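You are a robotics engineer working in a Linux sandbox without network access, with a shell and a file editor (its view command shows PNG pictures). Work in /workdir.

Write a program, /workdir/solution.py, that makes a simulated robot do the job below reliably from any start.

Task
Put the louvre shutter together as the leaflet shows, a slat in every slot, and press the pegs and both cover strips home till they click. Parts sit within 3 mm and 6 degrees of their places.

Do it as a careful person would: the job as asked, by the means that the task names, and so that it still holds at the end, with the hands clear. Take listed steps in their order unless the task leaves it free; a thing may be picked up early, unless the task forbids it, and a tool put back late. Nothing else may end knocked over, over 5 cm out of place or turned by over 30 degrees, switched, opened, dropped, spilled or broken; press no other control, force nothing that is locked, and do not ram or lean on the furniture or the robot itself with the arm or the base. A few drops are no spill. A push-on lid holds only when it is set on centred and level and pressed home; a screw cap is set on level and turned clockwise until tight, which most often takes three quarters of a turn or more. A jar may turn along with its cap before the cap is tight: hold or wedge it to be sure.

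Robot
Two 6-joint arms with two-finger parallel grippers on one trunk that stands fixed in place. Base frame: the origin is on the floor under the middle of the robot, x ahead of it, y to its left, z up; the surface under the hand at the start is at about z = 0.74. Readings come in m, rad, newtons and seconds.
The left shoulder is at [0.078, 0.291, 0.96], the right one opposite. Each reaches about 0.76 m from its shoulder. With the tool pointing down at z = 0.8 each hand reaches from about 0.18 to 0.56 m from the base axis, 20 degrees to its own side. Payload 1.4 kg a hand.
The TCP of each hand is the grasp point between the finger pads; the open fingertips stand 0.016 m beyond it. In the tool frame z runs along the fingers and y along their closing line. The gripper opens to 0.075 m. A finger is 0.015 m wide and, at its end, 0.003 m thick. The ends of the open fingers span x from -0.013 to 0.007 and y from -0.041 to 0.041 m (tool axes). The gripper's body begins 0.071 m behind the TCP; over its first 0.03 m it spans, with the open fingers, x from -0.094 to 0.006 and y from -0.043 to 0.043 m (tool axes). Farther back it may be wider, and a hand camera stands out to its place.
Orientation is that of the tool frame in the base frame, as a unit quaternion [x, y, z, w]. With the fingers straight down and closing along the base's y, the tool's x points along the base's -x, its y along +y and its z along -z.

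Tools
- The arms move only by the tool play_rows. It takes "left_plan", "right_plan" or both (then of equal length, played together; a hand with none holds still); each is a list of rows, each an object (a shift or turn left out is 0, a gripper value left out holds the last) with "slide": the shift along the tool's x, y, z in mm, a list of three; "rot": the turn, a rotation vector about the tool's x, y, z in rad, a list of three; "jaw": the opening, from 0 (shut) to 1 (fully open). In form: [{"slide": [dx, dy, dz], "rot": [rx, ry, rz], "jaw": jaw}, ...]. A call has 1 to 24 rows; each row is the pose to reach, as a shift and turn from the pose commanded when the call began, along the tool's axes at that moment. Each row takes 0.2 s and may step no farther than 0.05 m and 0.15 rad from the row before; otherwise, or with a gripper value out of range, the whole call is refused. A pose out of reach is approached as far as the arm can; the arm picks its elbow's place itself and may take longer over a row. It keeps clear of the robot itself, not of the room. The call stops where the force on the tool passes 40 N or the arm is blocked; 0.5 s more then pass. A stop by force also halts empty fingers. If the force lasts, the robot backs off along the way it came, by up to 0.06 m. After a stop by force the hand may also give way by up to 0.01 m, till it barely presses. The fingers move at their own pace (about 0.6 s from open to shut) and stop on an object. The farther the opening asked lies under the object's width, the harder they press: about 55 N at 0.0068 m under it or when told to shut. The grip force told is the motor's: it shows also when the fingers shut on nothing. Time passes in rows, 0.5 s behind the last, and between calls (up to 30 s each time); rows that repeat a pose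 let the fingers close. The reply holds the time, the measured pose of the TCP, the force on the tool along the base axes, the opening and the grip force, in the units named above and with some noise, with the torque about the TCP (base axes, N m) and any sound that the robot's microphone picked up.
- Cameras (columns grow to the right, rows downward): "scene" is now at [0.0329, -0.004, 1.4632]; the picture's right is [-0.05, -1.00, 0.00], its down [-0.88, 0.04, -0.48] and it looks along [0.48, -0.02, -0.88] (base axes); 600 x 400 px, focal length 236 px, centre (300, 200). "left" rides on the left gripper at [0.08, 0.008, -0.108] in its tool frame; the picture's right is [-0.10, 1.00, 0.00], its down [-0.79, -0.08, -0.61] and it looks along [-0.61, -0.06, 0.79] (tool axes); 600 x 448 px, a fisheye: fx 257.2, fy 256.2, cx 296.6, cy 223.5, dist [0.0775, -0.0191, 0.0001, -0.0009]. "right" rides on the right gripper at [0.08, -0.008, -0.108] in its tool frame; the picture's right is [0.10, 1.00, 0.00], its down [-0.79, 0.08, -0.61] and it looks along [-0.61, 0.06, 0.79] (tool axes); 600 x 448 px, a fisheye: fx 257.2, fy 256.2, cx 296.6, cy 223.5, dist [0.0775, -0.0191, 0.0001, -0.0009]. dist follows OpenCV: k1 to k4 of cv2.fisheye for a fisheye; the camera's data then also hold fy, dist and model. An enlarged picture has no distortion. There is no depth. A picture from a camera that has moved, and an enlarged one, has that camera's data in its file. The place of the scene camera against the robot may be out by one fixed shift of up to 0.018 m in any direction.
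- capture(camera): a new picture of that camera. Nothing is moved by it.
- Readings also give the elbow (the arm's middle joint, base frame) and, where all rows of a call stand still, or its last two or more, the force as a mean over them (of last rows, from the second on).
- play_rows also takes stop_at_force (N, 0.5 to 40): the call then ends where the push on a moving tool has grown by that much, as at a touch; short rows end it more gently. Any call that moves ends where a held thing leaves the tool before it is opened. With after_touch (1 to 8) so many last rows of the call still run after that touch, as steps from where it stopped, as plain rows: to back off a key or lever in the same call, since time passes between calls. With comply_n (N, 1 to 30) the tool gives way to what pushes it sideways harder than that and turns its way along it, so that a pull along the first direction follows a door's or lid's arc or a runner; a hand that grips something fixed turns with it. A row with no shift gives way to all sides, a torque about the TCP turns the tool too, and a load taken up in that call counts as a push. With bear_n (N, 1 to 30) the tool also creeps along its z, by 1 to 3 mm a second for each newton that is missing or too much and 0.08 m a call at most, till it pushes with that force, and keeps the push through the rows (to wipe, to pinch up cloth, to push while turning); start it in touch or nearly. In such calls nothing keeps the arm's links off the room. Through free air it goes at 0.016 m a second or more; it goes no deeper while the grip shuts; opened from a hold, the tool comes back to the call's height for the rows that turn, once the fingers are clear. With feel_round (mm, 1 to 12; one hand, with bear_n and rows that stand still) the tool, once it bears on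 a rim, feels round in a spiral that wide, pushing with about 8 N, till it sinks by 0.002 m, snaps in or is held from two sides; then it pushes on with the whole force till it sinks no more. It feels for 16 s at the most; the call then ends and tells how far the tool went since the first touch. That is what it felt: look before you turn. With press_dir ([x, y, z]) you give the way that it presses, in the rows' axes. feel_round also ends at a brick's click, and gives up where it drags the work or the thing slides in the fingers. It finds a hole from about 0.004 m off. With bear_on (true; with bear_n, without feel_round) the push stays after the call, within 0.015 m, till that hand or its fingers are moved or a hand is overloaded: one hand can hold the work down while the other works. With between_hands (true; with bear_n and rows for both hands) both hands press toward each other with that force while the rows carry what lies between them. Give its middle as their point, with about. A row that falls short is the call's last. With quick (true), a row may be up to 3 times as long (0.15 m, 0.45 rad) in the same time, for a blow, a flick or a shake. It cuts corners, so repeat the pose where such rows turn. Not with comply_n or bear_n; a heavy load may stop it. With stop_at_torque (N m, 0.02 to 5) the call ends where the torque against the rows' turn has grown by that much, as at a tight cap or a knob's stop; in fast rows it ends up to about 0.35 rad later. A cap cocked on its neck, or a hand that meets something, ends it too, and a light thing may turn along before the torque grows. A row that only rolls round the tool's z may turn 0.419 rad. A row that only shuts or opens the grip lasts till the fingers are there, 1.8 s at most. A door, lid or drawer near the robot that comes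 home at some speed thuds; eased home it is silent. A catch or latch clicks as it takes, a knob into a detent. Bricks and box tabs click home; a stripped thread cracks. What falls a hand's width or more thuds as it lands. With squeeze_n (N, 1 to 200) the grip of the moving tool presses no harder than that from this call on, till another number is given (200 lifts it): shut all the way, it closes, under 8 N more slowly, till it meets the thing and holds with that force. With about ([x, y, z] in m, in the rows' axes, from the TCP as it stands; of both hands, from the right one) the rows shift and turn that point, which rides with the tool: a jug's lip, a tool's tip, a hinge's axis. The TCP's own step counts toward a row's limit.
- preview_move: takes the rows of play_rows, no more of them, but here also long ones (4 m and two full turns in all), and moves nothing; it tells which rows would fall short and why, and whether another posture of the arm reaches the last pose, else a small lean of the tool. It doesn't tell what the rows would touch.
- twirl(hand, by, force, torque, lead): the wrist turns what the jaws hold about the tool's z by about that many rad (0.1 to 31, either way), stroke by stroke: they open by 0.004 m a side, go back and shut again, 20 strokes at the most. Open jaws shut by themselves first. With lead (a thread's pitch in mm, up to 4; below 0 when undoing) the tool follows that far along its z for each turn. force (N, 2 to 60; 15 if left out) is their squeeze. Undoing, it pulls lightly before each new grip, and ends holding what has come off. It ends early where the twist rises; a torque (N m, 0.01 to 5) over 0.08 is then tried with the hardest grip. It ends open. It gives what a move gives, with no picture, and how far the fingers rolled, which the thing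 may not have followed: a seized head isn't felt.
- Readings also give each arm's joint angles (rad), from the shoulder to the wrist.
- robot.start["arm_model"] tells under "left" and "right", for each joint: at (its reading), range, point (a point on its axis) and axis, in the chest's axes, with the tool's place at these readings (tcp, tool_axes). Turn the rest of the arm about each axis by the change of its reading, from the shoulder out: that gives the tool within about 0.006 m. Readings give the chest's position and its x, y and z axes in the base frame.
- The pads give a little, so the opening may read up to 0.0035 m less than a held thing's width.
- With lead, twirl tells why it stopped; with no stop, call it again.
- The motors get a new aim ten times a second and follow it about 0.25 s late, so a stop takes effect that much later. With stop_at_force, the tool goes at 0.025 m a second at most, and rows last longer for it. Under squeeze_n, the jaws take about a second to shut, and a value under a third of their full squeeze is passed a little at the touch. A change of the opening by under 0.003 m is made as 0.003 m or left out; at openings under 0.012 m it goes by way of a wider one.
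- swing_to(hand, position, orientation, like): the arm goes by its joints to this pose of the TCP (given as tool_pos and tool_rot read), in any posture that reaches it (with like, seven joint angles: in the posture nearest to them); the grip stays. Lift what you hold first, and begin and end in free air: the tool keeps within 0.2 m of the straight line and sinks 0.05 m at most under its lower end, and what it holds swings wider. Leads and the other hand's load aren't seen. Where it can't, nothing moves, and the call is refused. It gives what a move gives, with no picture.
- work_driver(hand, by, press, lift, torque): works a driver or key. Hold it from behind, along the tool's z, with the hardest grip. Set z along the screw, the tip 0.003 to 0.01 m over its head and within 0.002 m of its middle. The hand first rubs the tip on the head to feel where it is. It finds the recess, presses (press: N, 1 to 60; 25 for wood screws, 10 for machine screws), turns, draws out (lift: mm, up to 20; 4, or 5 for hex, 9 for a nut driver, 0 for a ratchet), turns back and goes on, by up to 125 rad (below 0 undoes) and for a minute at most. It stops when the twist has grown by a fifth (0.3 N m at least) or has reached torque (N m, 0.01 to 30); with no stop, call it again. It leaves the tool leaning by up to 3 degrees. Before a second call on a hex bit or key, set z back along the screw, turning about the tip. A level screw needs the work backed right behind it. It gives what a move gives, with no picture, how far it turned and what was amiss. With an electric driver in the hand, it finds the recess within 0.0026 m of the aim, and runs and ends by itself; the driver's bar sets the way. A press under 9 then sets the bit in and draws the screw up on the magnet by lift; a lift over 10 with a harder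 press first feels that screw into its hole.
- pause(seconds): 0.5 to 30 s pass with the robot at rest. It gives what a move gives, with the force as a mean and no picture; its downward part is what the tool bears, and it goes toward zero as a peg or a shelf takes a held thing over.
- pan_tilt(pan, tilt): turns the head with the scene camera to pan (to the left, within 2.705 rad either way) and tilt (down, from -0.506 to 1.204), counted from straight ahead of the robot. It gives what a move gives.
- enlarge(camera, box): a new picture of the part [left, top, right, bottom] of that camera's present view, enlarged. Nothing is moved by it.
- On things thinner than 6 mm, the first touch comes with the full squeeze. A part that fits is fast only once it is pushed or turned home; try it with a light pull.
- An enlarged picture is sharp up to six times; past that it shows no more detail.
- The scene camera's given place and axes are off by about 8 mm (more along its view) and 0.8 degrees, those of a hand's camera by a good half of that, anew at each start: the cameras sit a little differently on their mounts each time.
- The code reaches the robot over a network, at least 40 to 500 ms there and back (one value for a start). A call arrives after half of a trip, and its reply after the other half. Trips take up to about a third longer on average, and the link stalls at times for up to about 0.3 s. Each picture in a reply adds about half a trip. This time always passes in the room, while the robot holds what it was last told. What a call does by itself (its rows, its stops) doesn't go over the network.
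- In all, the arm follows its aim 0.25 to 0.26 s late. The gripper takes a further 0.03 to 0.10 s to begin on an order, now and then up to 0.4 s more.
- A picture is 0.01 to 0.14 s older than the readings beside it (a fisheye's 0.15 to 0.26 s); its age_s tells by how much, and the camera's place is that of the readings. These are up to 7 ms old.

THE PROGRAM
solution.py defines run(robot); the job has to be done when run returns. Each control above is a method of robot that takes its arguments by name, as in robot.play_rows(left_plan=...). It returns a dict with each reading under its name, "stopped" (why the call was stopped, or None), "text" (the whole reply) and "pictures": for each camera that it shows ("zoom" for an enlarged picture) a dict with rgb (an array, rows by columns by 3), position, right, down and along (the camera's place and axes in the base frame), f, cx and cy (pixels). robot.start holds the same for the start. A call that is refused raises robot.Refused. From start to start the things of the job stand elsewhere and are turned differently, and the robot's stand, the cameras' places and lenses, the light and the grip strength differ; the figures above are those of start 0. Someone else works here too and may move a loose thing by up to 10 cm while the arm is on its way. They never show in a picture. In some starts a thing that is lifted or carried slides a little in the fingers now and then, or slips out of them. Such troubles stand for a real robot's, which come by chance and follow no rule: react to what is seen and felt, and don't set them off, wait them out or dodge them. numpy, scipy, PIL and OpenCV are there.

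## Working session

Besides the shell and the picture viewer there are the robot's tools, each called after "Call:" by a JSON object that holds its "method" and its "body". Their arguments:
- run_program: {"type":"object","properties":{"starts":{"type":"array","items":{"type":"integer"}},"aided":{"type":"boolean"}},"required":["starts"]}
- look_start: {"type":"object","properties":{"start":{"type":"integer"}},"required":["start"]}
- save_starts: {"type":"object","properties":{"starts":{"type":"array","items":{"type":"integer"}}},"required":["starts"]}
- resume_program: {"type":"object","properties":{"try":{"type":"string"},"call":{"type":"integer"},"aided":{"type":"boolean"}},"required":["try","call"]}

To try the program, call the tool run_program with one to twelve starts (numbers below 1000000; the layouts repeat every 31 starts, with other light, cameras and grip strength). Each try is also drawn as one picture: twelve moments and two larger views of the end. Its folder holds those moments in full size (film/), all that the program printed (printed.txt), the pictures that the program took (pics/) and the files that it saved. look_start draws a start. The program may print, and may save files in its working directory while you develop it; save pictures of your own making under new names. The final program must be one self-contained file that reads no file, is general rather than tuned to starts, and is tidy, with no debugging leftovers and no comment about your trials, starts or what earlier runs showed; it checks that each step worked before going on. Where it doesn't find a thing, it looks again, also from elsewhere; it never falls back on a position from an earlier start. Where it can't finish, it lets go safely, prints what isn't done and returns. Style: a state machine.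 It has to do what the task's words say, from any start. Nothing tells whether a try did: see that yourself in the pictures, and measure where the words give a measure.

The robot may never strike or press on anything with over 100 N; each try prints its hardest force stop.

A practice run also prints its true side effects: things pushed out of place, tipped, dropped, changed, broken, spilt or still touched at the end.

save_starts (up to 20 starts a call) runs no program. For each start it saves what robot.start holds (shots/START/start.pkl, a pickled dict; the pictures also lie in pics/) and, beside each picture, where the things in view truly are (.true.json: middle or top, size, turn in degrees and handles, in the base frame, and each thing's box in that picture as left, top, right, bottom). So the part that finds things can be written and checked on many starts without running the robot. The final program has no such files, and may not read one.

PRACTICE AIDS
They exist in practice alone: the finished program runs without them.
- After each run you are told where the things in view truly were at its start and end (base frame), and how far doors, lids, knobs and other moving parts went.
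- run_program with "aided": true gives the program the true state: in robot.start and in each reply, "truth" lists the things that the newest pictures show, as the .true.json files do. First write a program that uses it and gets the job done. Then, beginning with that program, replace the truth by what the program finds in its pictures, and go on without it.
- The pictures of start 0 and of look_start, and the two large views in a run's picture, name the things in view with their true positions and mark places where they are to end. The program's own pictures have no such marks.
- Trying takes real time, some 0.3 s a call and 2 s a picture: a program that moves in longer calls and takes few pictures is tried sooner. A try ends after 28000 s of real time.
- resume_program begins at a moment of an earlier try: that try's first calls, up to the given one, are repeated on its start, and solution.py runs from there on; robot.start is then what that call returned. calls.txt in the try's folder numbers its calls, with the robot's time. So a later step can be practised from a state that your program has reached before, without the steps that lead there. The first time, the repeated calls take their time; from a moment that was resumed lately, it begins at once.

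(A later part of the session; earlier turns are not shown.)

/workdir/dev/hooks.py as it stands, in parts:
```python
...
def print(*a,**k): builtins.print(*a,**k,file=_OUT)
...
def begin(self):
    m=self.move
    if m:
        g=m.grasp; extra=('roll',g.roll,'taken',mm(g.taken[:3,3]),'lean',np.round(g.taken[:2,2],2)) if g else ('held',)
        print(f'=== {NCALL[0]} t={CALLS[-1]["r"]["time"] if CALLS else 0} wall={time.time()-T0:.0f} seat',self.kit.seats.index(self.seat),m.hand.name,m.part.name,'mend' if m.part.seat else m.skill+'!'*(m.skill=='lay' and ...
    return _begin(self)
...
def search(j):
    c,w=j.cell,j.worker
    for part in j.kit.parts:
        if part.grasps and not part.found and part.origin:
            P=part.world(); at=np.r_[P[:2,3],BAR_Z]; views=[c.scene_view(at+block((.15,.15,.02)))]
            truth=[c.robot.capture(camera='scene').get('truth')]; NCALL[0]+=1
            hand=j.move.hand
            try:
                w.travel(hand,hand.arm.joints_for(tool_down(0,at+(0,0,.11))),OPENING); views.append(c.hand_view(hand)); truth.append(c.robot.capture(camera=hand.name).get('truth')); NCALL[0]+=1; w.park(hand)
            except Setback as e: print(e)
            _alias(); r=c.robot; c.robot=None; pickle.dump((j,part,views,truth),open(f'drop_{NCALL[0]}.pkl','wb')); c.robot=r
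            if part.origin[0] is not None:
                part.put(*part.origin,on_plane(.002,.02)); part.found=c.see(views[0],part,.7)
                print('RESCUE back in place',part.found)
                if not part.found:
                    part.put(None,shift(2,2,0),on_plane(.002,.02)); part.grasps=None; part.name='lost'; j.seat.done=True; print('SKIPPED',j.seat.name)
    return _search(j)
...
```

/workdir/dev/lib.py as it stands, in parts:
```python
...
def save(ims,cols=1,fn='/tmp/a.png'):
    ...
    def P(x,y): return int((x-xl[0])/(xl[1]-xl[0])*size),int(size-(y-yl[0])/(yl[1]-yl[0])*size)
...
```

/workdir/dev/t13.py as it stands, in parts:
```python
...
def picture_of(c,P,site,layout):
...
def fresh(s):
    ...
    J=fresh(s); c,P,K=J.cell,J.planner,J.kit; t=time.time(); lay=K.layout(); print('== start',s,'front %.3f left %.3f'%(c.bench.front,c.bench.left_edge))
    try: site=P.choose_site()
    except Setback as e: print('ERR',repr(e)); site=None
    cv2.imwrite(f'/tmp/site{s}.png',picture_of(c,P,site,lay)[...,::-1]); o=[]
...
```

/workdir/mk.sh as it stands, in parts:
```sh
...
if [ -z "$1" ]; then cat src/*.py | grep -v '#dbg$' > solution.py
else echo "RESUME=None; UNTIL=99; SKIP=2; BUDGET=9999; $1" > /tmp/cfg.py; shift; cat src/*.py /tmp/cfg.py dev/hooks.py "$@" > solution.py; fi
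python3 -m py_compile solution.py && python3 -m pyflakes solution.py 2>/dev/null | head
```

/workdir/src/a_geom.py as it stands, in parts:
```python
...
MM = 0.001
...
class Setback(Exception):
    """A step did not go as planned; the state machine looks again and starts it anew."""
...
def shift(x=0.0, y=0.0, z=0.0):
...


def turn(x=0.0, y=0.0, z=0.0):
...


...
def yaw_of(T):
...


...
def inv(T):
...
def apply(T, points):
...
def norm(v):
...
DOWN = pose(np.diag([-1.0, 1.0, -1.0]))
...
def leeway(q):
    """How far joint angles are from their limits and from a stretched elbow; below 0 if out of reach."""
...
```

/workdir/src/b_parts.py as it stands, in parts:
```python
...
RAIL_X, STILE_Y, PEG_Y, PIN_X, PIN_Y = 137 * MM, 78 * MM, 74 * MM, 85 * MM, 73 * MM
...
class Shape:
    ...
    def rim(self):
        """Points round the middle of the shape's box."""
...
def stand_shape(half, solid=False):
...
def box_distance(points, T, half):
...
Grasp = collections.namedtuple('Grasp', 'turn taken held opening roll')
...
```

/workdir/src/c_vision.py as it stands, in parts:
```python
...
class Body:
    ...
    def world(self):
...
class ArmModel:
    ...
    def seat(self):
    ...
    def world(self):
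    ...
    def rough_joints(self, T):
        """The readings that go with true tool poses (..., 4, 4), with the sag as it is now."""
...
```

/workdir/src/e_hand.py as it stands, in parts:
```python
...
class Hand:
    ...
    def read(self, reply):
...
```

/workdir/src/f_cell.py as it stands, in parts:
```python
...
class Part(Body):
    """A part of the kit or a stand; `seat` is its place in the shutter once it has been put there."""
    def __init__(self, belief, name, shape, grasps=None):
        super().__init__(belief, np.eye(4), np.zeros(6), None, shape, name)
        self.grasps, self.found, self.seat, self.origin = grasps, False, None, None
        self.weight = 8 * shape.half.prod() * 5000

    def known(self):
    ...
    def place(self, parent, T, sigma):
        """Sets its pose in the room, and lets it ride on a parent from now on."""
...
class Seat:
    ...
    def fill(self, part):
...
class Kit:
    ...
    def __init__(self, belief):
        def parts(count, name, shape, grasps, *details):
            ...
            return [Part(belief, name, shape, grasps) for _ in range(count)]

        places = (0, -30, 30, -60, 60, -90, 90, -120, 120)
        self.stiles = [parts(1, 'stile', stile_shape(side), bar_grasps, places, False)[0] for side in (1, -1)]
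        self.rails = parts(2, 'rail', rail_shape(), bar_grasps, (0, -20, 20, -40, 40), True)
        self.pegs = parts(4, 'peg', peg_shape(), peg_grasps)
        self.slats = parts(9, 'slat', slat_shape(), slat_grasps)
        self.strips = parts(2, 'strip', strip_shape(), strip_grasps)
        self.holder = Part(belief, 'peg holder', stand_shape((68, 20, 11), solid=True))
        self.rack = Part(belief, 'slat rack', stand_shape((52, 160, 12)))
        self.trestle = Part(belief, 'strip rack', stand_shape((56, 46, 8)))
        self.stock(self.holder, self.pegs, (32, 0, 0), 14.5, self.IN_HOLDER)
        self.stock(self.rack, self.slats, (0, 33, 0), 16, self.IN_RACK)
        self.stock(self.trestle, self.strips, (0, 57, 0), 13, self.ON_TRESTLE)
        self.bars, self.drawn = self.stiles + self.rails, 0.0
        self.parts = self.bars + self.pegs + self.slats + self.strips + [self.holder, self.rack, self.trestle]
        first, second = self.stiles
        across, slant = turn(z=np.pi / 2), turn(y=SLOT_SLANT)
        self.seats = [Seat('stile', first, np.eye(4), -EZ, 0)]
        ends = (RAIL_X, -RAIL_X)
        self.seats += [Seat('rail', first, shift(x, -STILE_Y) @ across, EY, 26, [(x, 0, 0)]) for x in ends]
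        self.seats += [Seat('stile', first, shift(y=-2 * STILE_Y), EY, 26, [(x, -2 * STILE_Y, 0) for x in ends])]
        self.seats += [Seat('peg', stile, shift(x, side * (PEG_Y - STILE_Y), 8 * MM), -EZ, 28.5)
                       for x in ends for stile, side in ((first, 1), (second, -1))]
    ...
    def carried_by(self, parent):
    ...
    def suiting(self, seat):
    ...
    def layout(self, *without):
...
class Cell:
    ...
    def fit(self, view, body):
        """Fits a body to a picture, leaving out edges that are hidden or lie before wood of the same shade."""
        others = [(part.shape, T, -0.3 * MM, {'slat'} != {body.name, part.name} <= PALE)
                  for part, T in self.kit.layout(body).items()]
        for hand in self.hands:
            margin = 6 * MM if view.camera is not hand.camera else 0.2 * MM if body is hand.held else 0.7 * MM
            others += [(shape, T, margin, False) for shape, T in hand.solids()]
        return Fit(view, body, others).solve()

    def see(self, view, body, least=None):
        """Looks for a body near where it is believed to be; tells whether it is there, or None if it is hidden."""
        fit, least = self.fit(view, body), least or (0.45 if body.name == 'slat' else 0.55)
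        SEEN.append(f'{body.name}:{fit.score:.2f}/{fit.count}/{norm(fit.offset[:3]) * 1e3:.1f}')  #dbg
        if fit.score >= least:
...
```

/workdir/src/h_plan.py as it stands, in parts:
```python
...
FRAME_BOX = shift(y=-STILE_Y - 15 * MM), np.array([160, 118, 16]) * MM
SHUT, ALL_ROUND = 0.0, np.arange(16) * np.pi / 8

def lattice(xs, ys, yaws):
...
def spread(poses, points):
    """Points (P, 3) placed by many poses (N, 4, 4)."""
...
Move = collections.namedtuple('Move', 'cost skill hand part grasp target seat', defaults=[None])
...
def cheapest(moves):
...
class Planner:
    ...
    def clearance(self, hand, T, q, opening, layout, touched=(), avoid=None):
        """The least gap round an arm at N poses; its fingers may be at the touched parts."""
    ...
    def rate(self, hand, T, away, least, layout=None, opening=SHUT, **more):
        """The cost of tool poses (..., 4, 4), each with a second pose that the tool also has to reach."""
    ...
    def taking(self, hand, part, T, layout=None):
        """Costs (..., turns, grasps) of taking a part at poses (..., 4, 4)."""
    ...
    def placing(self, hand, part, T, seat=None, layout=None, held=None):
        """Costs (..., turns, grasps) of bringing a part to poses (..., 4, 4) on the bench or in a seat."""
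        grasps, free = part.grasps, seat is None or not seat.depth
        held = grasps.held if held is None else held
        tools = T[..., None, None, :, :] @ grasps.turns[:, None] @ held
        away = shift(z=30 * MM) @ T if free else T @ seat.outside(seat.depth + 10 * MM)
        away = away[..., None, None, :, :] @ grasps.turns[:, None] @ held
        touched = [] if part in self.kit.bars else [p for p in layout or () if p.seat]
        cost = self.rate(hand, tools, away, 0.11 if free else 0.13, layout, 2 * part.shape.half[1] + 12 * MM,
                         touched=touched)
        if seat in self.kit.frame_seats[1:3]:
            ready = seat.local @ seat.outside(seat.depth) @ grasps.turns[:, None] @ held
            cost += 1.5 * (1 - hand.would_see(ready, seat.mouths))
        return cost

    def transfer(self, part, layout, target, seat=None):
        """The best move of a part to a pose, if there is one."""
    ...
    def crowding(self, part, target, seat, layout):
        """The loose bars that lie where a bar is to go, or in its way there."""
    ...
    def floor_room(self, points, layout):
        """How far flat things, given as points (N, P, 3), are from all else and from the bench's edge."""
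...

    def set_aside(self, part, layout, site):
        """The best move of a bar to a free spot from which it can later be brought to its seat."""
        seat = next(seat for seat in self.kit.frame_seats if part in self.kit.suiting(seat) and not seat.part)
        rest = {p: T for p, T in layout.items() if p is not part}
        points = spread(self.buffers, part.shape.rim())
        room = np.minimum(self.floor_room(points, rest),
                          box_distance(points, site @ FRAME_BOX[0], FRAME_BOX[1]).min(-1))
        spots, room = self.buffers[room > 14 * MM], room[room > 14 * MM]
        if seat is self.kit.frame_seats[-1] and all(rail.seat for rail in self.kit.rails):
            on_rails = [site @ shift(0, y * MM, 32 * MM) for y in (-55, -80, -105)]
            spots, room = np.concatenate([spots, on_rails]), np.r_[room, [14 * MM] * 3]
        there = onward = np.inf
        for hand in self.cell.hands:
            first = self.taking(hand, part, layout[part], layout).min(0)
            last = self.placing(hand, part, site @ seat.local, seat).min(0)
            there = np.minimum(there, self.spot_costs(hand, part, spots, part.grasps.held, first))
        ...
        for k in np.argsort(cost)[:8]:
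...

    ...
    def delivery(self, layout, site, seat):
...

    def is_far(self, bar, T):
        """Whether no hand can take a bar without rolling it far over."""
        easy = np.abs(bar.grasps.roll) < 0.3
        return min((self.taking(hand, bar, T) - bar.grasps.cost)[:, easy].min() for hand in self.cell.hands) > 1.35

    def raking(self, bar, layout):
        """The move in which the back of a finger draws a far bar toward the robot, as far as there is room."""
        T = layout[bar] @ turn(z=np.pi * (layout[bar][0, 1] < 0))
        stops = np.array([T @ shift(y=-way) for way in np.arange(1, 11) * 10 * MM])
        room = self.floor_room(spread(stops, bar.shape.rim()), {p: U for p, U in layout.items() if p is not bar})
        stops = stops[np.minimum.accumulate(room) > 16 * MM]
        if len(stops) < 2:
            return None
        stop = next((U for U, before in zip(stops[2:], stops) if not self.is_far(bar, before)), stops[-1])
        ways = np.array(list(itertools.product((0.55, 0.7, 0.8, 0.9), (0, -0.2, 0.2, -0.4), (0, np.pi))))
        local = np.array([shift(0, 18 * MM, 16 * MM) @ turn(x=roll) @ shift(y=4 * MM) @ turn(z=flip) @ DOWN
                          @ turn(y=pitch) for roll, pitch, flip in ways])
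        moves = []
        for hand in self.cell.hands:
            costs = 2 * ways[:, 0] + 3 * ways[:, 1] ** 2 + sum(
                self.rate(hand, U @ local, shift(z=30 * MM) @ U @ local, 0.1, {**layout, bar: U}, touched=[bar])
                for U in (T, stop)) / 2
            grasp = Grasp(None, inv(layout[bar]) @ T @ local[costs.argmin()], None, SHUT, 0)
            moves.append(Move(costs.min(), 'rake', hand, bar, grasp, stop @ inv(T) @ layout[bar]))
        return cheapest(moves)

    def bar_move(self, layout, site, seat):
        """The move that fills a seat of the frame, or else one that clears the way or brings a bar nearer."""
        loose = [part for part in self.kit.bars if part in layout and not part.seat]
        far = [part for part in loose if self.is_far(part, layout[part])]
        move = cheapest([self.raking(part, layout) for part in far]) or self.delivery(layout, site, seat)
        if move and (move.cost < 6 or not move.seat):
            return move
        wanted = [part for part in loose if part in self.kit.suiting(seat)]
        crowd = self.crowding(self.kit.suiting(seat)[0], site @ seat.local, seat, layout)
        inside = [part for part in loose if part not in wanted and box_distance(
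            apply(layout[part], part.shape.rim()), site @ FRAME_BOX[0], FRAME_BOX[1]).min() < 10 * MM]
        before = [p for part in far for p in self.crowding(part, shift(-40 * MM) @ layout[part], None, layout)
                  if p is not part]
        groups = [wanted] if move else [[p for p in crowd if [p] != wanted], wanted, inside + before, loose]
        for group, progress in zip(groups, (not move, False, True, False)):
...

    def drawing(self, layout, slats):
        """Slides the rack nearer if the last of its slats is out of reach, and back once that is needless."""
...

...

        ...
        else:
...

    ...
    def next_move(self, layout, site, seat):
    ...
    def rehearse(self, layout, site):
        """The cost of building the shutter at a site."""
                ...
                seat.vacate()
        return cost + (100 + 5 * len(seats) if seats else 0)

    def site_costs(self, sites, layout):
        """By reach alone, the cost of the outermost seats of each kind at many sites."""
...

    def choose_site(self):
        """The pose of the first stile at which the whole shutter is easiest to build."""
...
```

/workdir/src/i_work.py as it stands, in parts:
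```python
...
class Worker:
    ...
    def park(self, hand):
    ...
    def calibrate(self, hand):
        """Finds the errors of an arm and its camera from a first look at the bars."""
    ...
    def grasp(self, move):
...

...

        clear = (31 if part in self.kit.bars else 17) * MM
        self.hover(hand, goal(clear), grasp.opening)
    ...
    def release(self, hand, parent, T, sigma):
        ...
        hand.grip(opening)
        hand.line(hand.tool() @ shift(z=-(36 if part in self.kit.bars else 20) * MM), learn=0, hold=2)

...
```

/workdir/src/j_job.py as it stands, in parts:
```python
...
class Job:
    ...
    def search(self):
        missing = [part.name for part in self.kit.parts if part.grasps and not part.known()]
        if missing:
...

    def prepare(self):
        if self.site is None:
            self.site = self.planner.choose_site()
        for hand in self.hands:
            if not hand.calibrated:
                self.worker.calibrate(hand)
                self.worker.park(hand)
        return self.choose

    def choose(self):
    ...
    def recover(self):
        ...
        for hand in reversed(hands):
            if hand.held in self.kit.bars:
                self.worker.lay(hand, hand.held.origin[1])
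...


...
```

View /tmp/a.png

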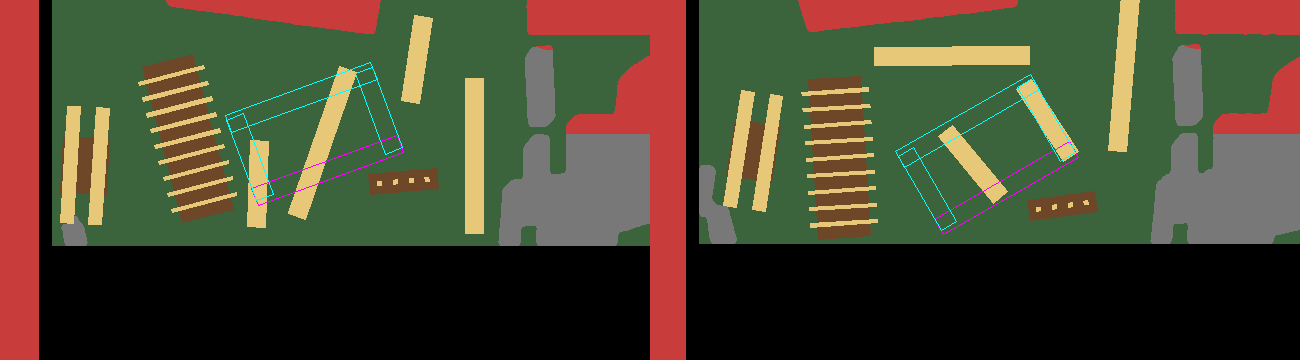

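```bash
cd /workdir; sed -i 's/itertools.product((0.55, 0.7, 0.8, 0.9), (0, -0.2, 0.2, -0.4), (0, np.pi))/itertools.product((0.55, 0.7, 0.85, 1.0, 1.1), (0, -0.2, 0.2), (0, np.pi))/; s/zip(stops\[2:\], stops) if not/zip(stops[4:], stops) if not/' src/h_plan.py; cat > dev/t32.py <<'E'
exec(open('/workdir/dev/t13.py').read().split("if __name__")[0])
J=fresh(18); c,P,K=J.cell,J.planner,J.kit; lay=K.layout()
sites = lattice(np.arange(c.bench.front + 0.09, 0.6, 0.01), np.arange(-0.3, 0.2, 0.01), np.arange(72) * np.pi / 36) @ shift(y=STILE_Y)
area = np.array([(x, y, 0) for x in np.linspace(-155, 155, 12) for y in np.linspace(-200, 18, 9)]) * MM
room = P.floor_room(spread(sites, area), {p: T for p, T in lay.items() if p not in K.bars})
sites, room = sites[room > 5 * MM], room[room > 5 * MM]; print(len(sites))
cost=P.site_costs(sites,lay)
for k in np.argsort(cost)[:25]: print(np.round((sites[k] @ shift(y=-STILE_Y))[:2, 3], 3), round(np.degrees(yaw_of(sites[k]))), round(room[k], 3), round(cost[k], 1))
site=P.choose_site(); seats=list(K.seats)
for _ in range(4):
    m=P.next_move(K.layout(),site,seats[0]); m.part.place(None,m.target,np.zeros(6))
    if m.seat: seats.pop(0).fill(m.part)
lay=K.layout(); b=K.stiles[1]; seat=K.seats[3]; rest={p:T for p,T in lay.items() if p is not b}
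for h in c.hands:
    f=P.taking(h,b,lay[b],lay)[0]; l=P.placing(h,b,site@seat.local,seat,rest)[0]; l0=P.placing(h,b,site@seat.local,seat)[0]
    print(h.name,np.isfinite(f).sum(),np.isfinite(l).sum(),np.isfinite(l0).sum(),np.isfinite(f+l).sum(),l.min(),P.crowding(b,site@seat.local,seat,rest))
    for k in np.where(np.isfinite(l0)&(b.grasps.roll==0))[0]: print(b.grasps.held[k][:3,3],b.grasps.held[k][:3,2].round(2),b.grasps.held[k][0,0].round(2),l0[k].round(1),l[k].round(1),f[k].round(1))
print(P.set_aside(b,lay,site))
save([picture_of(c,P,site,lay)])
E
python3 dev/t32.py; python3 dev/t13.py 12
```

```text
1335
[ 0.536 -0.05 ] 115 0.007 14.0
[ 0.536 -0.03 ] 115 0.008 14.1
[ 0.536 -0.04 ] 115 0.008 14.2
[ 0.536 -0.03 ] 110 0.008 14.5
[ 0.546 -0.06 ] 115 0.007 14.7
[ 0.546 -0.05 ] 115 0.011 14.9
[ 0.546 -0.07 ] 115 0.006 15.0
[ 0.546 -0.03 ] 110 0.013 15.4
[ 0.546 -0.02 ] 110 0.009 15.4
[ 0.546 -0.04 ] 110 0.01 15.5
[ 0.546 -0.05 ] 110 0.009 15.6
[ 0.546 -0.06 ] 110 0.005 15.9
[ 0.556 -0.05 ] 110 0.019 17.1
[ 0.556 -0.06 ] 110 0.012 17.3
[ 0.596 -0.02 ] -130 0.006 inf
[ 0.596 -0.02 ] -85 0.009 inf
[ 0.596 -0.02 ] -80 0.021 inf
[ 0.596 -0.02 ] -75 0.024 inf
[ 0.596 -0.02 ] -70 0.012 inf
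[ 0.596 -0.02 ] -65 0.006 inf
[ 0.596 -0.02 ] -10 0.011 inf
[ 0.596 -0.02 ] -5 0.008 inf
[ 0.596 -0.03 ] -10 0.009 inf
[ 0.596 -0.02 ] 65 0.007 inf
[ 0.596 -0.02 ] 85 0.012 inf
site [ 0.551 -0.03 ] 110 0.017 17.8 176.4
left 0 0 10 0 inf []
[0.09  0.    0.008] [-0.64  0.   -0.76] 0.76 1.0 inf inf
[0.12  0.    0.008] [-0.64  0.   -0.76] 0.76 0.7 inf inf
right 150 0 0 0 inf []
Move(cost=np.float64(4.622420628040793), skill='lay', hand=<__main__.Hand object at 0x7febe6e475c0>, part=<__main__.Part object at 0x7febe6b8e3f0>, grasp=Grasp(turn=array([[1., 0., 0., 0.],
       [0., 1., 0., 0.],
       [0., 0., 1., 0.],
       [0., 0., 0., 1.]]), taken=array([[-1.   ,  0.   ,  0.   , -0.03 ],
       [ 0.   ,  1.   ,  0.   ,  0.   ],
       [ 0.   ,  0.   , -1.   ,  0.008],
       [ 0.   ,  0.   ,  0.   ,  1.   ]]), held=array([[-1.   ,  0.   ,  0.   , -0.03 ],
       [ 0.   ,  1.   ,  0.   ,  0.   ],
       [ 0.   ,  0.   , -1.   ,  0.008],
       [ 0.   ,  0.   ,  0.   ,  1.   ]]), opening=np.float64(0.048), roll=np.float64(0.0)), target=array([[ 0.   , -1.   ,  0.   ,  0.371],
       [ 1.   ,  0.   ,  0.   , -0.125],
       [ 0.   ,  0.   ,  1.   ,  0.756],
       [ 0.   ,  0.   ,  0.   ,  1.   ]]), seat=None)
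== start 12 front 0.330 left 0.502
site [ 0.51  -0.075] 120 0.02 13.2 177.1
site [ 0.495 -0.045] 110 0.016 13.3 184.9
site [ 0.54  -0.045] 110 0.017 16.3 188.3
Rra*lay(-330):3.4 FAIL:stile Rra:4.8 Rra*lay(-220):3.5 Rst*rake(-29):3.0 FAIL:rail FAIL:stile Rpe:0.9 Rpe:1.9 Rpe:1.0 Rpe:2.3 Lsl*draw(-45):0.8 Lsl:2.2 Lsl*draw(44):0.8 Lsl:2.2 Lsl:1.8 Lsl:1.5 Lsl:1.4 Lsl:1.2 Lsl:1.2 Lsl:1.1 Lsl:1.1 Lst:1.6 Lst:2.0 20s
```

```bash
cd /workdir; cat > dev/t32.py <<'E'
exec(open('/workdir/dev/t13.py').read().split("if __name__")[0])
J=fresh(12); c,P,K=J.cell,J.planner,J.kit; lay=K.layout()
bar=K.stiles[0]; T=lay[bar]@turn(z=np.pi*(lay[bar][0,1]<0)); h=c.right
stops = np.array([T @ shift(y=-way) for way in np.arange(1, 11) * 10 * MM])
print(P.floor_room(spread(stops, bar.shape.rim()), {p: U for p, U in lay.items() if p is not bar}),[P.is_far(bar,U) for U in stops])
for roll in (1.0,1.1):
  for pitch,flip in ((0,0),(.2,0),(-.2,0),(-.2,np.pi),(-.4,np.pi)):
    o=[]
    for d in (0,.03,.06,.09):
        U=T@shift(0,.018-d,.016)@turn(x=roll)@shift(y=.004)@turn(z=flip)@DOWN@turn(y=pitch); q=h.arm.rough_joints(U); l=leeway(q)
        o.append((round(float(l),2),round(float(leeway(h.arm.rough_joints(shift(z=.03)@U))),2),round(float(P.clearance(h,U[None],q[None],0.,{**lay,bar:T@shift(y=-d)},touched=[bar])[0])*1e3)))
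    print(roll,pitch,round(flip),o)
E
python3 dev/t32.py
```

```text
[ 0.0208  0.011   0.002  -0.0064 -0.0129 -0.0159 -0.0124 -0.0096 -0.015  -0.0156] [np.True_, np.True_, np.True_, np.True_, np.True_, np.True_, np.False_, np.False_, np.False_, np.False_]
1.0 0 0 [(0.13, 0.15, 24), (0.23, 0.23, 23), (0.22, 0.22, 4), (0.2, 0.2, 0)]
1.0 0.2 0 [(0.16, 0.17, 14), (0.27, 0.28, 15), (0.27, 0.27, 13), (0.25, 0.25, 1)]Traceback (most recent call last):
  File "/workdir/dev/t32.py", line 11, in <module>
    o.append((round(float(l),2),round(float(leeway(h.arm.rough_joints(shift(z=.03)@U))),2),round(float(P.clearance(h,U[None],q[None],0.,{**lay,bar:T@shift(y=-d)},touched=[bar])[0])*1e3)))
                                                                                           ~~~~~^^^^^^^^^^^^^^^^^^^^^^^^^^^^^^^^^^^^^^^^^^^^^^^^^^^^^^^^^^^^^^^^^^^^^^^^^^^^^^^^^^^^^^^^^
ValueError: cannot convert float NaN to integer
```

```bash
cd /workdir; python3 - <<'E'
def sub(fn,a,b,count=1):
    s=open(fn).read(); assert a in s,(fn,a); open(fn,'w').write(s.replace(a,b,count))
def span(fn,a,b,new):
    s=open(fn).read(); i=s.index(a); j=s.index(b,i) if b else len(s); open(fn,'w').write(s[:i]+new+s[j:])
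f='src/h_plan.py'
span(f,'    def is_far(self','    def drawing(','''    def is_far(self, bar, T):
        """Whether no hand can take a bar without rolling it far over."""
        easy = np.abs(bar.grasps.roll) < 0.3
        return min((self.taking(hand, bar, T) - bar.grasps.cost)[:, easy].min() for hand in self.cell.hands) > 1.35

    def far_bars(self, layout):
        """The loose bars that are far, with their poses turned so that y points away from the robot."""
        return {bar: layout[bar] @ turn(z=np.pi * (layout[bar][0, 1] < 0)) for bar in self.kit.bars
                if bar in layout and not bar.seat and self.is_far(bar, layout[bar])}

    def lane_room(self, points, far):
        """How far flat things, given as points (N, P, 3), are from the lanes along which far bars are drawn in."""
        return np.min([np.ones(len(points))] + [
            box_distance(points, T @ shift(y=-0.06), bar.shape.half + (0, 0.06, 0)).min(-1) for bar, T in far.items()], 0)

    def raking(self, bar, T, layout):
        """The move in which the back of a finger draws a far bar toward the robot, as far as there is room."""
        stops = np.array([T @ shift(y=-way) for way in np.arange(12) * 10 * MM])
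        room = self.floor_room(spread(stops, bar.shape.rim()), {p: U for p, U in layout.items() if p is not bar})
        room[0], near = 1, next((k for k, U in enumerate(stops) if not self.is_far(bar, U)), len(stops))
        stops = stops[np.minimum.accumulate(room) > 16 * MM][:near + 4]
        ways = np.array(list(itertools.product((0.55, 0.7, 0.85, 1.0, 1.1), (0, -0.2, 0.2), (0, np.pi))))
        local = np.array([shift(0, 18 * MM, 16 * MM) @ turn(x=roll) @ shift(y=4 * MM) @ turn(z=flip) @ DOWN
                          @ turn(y=pitch) for roll, pitch, flip in ways])
        moves = []
        for hand in self.cell.hands:
            costs = 2 * ways[:, 0] + 3 * ways[:, 1] ** 2 + np.maximum.accumulate([
                self.rate(hand, U @ local, shift(z=30 * MM) @ U @ local, 0.1, {**layout, bar: U}, touched=[bar])
                for U in stops])
            for k in range(3, len(stops)):
                grasp = Grasp(None, inv(layout[bar]) @ T @ local[costs[k].argmin()], None, SHUT, 0)
                moves.append(Move(costs[k].min() + 0.4 * (near + 3 - k), 'rake', hand, bar, grasp,
                                  stops[k] @ inv(T) @ layout[bar]))
        return cheapest(moves)

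    def step_forward(self, layout, site, seat):
        """Far bars are drawn in as soon as may be, as the frame could come to lie in their way."""
        rakes = [self.raking(bar, T, layout) for bar, T in self.far_bars(layout).items()]
        return cheapest(rakes) or self.delivery(layout, site, seat)

    def bar_move(self, layout, site, seat):
        """The move that fills a seat of the frame, or else one that clears the way or brings a bar nearer."""
        move = self.step_forward(layout, site, seat)
        if move and (move.cost < 6 or not move.seat):
            return move
        loose, far = [part for part in self.kit.bars if part in layout and not part.seat], self.far_bars(layout)
        wanted = [part for part in loose if part in self.kit.suiting(seat)]
        crowd = self.crowding(self.kit.suiting(seat)[0], site @ seat.local, seat, layout)
        rims = {part: apply(layout[part], part.shape.rim()) for part in loose if part not in wanted + list(far)}
        in_lanes = [part for part, rim in rims.items() if self.lane_room(rim[None], far) < 10 * MM]
        inside = [part for part, rim in rims.items()
                  if box_distance(rim, site @ FRAME_BOX[0], FRAME_BOX[1]).min() < 10 * MM]
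        groups = [wanted] if move else [[p for p in crowd if [p] != wanted], wanted, in_lanes or inside, loose]
        for group, progress in zip(groups, (not move, False, True, False)):
            options = []
            for option in filter(None, (self.set_aside(part, layout, site, far) for part in group)):
                after = self.step_forward({**layout, option.part: option.target}, site, seat)
                if (after and (not move or option.cost + 1 < move.cost)) or progress:
                    options.append(option)
            if options:
                return cheapest(options)
        return move

''')
sub(f,'def set_aside(self, part, layout, site):','def set_aside(self, part, layout, site, far):')
sub(f,'''        room = np.minimum(self.floor_room(points, rest),
                          box_distance(points, site @ FRAME_BOX[0], FRAME_BOX[1]).min(-1))
''','''        room = np.min([self.floor_room(points, rest), self.lane_room(points, far),
                       box_distance(points, site @ FRAME_BOX[0], FRAME_BOX[1]).min(-1)], 0)
''')
span(f,'    def choose_site(self):',None,'''    def best_site(self, layout, step):
        """The cost and the pose of the first stile at which the whole shutter is easiest to build."""
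        sites = lattice(np.arange(self.bench.front + 0.09, 0.6, step), np.arange(-0.3, 0.2, step),
                        np.arange(0, 2 * np.pi, 11 * step)) @ shift(y=STILE_Y)
        area = np.array([(x, y, 0) for x in np.linspace(-155, 155, 12) for y in np.linspace(-200, 18, 9)]) * MM
        room = self.floor_room(spread(sites, area), {p: T for p, T in layout.items() if p not in self.kit.bars})
        sites, room = sites[room > 10 * MM], room[room > 10 * MM]
        cost, tried = self.site_costs(sites, layout) + 0.03 / room, [(np.inf, None)]
        while np.isfinite(cost).any() and (len(tried) < 6 or (len(tried) < 10 and min(tried)[0] > UNFINISHED)):
            k = cost.argmin()
            tried.append((cost[k] + self.rehearse(layout, sites[k]), k))
            print('site', np.round((sites[k] @ shift(y=-STILE_Y))[:2, 3], 3), round(np.degrees(yaw_of(sites[k]))), round(room[k], 3), round(cost[k], 1), round(tried[-1][0], 1))  #dbg
            cost[norm((sites - sites[k]).reshape(-1, 16) * np.tile((0.1, 0.1, 0, 1), 4)) < 3 * step] = np.inf
        return min(tried)[0], sites[min(tried)[1]]

    def choose_site(self):
        """The site, and on a crowded bench the move that makes room for it by shifting the peg holder a little."""
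        layout, holder = self.kit.layout(), self.kit.holder
        plans = [(*self.best_site(layout, 16 * MM), None)]
        stock = [holder] + self.kit.carried_by(holder)
        rest = {p: T for p, T in layout.items() if p not in stock}
        for way in np.array([(0, 0), (0, -35), (-25, -25), (-35, 0)]) * MM:
            moved = {p: shift(*way) @ layout[p] for p in stock}
            move = self.transfer(holder, {**rest, holder: layout[holder]}, moved[holder]) if way.any() else None
            free = move and self.floor_room(apply(moved[holder], holder.shape.rim())[None], rest) > 8 * MM
            if min(plan[0] for plan in plans) > 0.7 * UNFINISHED and (free or not way.any()):
                cost, site = self.best_site({**rest, **moved}, 10 * MM)
                plans.append((cost + 8 * way.any(), site, move))
        cost, site, move = min(plans, key=lambda plan: plan[0])
        print('SITE', [round(plan[0]) for plan in plans])  #dbg
        if np.isinf(cost):
            raise Setback('there is no room for the shutter')
        return site, move
''')
sub(f,"return cost + (100 + 5 * len(seats) if seats else 0)","return cost + (UNFINISHED + 5 * len(seats) if seats else 0)")
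sub(f,"SHUT, ALL_ROUND = 0.0,","UNFINISHED = 100\nSHUT, ALL_ROUND = 0.0,")
sub(f,"touched = [] if part in self.kit.bars else","touched = [] if part.bulky else")
f='src/f_cell.py'
sub(f,"        self.weight = 8 * shape.half.prod() * 5000\n","        self.weight, self.bulky = 8 * shape.half.prod() * 5000, shape.half.min() > 10 * MM\n")
sub(f,"self.holder = Part(belief, 'peg holder', stand_shape((68, 20, 11), solid=True))","self.holder = parts(1, 'peg holder', stand_shape((68, 20, 11), solid=True), bar_grasps, (0,), False)[0]")
sub(f,"        self.parts = self.bars + self.pegs + self.slats + self.strips + [self.holder, self.rack, self.trestle]","        self.pieces = self.bars + self.pegs + self.slats + self.strips\n        self.parts = self.pieces + [self.holder, self.rack, self.trestle]")
f='src/i_work.py'
sub(f,"(31 if part in self.kit.bars else 17)","(31 if part.bulky else 17)")
sub(f,"(36 if part in self.kit.bars else 20)","(36 if part.bulky else 20)")
f='src/j_job.py'
sub(f,"for part in self.kit.parts if part.grasps and not part.known()]","for part in self.kit.pieces if not part.known()]")
sub(f,'''        if self.site is None:
            self.site = self.planner.choose_site()
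        for hand in self.hands:
            if not hand.calibrated:
                self.worker.calibrate(hand)
                self.worker.park(hand)
        return self.choose
''','''        for hand in self.hands:
            if not hand.calibrated:
                self.worker.calibrate(hand)
                self.worker.park(hand)
        if self.kit.seats[0].part:
            return self.choose
        self.site, self.move = self.planner.choose_site()
        return self.begin if self.move else self.choose
''')
sub(f,"if hand.held in self.kit.bars:","if hand.held and hand.held.bulky:")
f='dev/hooks.py'
sub(f,"for part in j.kit.parts:\n        if part.grasps and not","for part in list(j.kit.pieces):\n        if not")
sub(f,"part.grasps=None; part.name='lost';","j.kit.pieces.remove(part); part.name='lost';")
sub(f,"self.kit.seats.index(self.seat),m.hand","self.kit.seats.index(self.seat or self.kit.seats[0]),m.hand")
f='dev/t13.py'
sub(f,"    try: site=P.choose_site()\n","    try:\n        site,m=P.choose_site()\n        if m: print('NUDGE',(m.target-m.part.world())[:2,3]); m.part.place(None,m.target,np.zeros(6))\n")
E
(python3 dev/t13.py 12 13 15 1 9 | grep -v ^site > /tmp/o1 &  python3 dev/t13.py 18 10 16 14 4| grep -v ^site > /tmp/o2; wait); cat /tmp/o1 /tmp/o2 | sed 's/Lsl.*Lst/ Lst/'
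```

```text
== start 12 front 0.330 left 0.502
SITE [177, 177, 185, 185, 185]
Rra*lay(-330):3.4 FAIL:stile Rra:4.8 Rra*lay(-220):3.5 Rst*rake(-29):5.9 FAIL:rail FAIL:stile Rpe:0.9 Rpe:1.9 Rpe:1.0 Rpe:2.3  Lst:2.0 228s
== start 13 front 0.284 left 0.384
SITE [56]
Rra*rake(-30):3.3 Rra*lay(-284):2.7 Rst:1.9 Rra:4.6 Rra:3.8 Rst*lay(-377):4.4 Lst:2.0 Rpe:0.8 Rpe:1.4 Rpe:0.8 Rpe:1.3  Lst:6.0 38s
== start 15 front 0.330 left 0.438
SITE [56]
Rst*rake(-29):2.3 Rra*lay(109):3.3 Lra*lay(-263):3.7 Rst:2.9 Lra:1.5 Rra:2.2 Rst*lay(-327):4.7 Lst:2.4 Rpe:0.9 Rpe:1.9 Rpe:0.9 Rpe:1.8  Lst:2.1 12s
== start 1 front 0.264 left 0.470
SITE [35]
Rst*rake(-40):2.2 Rst:3.1 Lra:1.4 Rra:1.5 Rst:2.1 Rpe:0.9 Rpe:1.6 Rpe:0.8 Rpe:0.9  Lst:1.7 16s
== start 9 front 0.320 left 0.456
SITE [47]
Lra*lay(-132):3.6 Rst:3.8 Lra:1.6 Rra:1.8 Rst*lay(-189):4.6 Rst:2.5 Rpe:1.0 Rpe:1.9 Rpe:0.8 Rpe:1.0  Lst:2.1 16s
== start 18 front 0.326 left 0.496
SITE [176, 176, 56]
NUDGE [ 0.    -0.035]
Rst:2.0 Lra:1.7 Rra:3.6 Rst*lay(-184):4.2 Lst:2.4 Rpe:1.0 Rpe:2.3 Rpe:1.0 Rpe:2.3  Lst:2.0 71s
== start 10 front 0.310 left 0.490
SITE [45]
Rra*rake(-39):1.8 Rra*lay(-173):3.7 Rst:2.0 Lra:2.5 Rra:2.5 Rst:2.4 Rpe:1.5 Lpe:2.5 Rpe:0.8 Rpe:1.1  Lst:1.7 22s
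== start 16 front 0.320 left 0.394
SITE [43]
Rst*rake(-39):1.8 Rra*lay(219):3.3 Rst:2.4 Lra:2.0 Rra:1.8 Rst:2.4 Rpe:0.9 Rpe:1.8 Rpe:0.8 Rpe:1.1  Lst:2.3 17s
== start 14 front 0.302 left 0.410
SITE [48]
Rra*lay(366):2.8 Rst:2.8 Lra:2.0 Rra:2.2 Rst*lay(-392):4.9 Lst:1.9 Rpe:0.8 Rpe:1.7 Rpe:0.9 Rpe:1.8  Lst:1.9 23s
== start 4 front 0.298 left 0.500
SITE [42]
Rst*lay(317):3.5 Lst:1.7 Rra:5.2 Rra:1.7 Rst:2.3 Rpe:1.2 Rpe:2.3 Rpe:0.8 Rpe:1.0  Lst:1.7 15s
```

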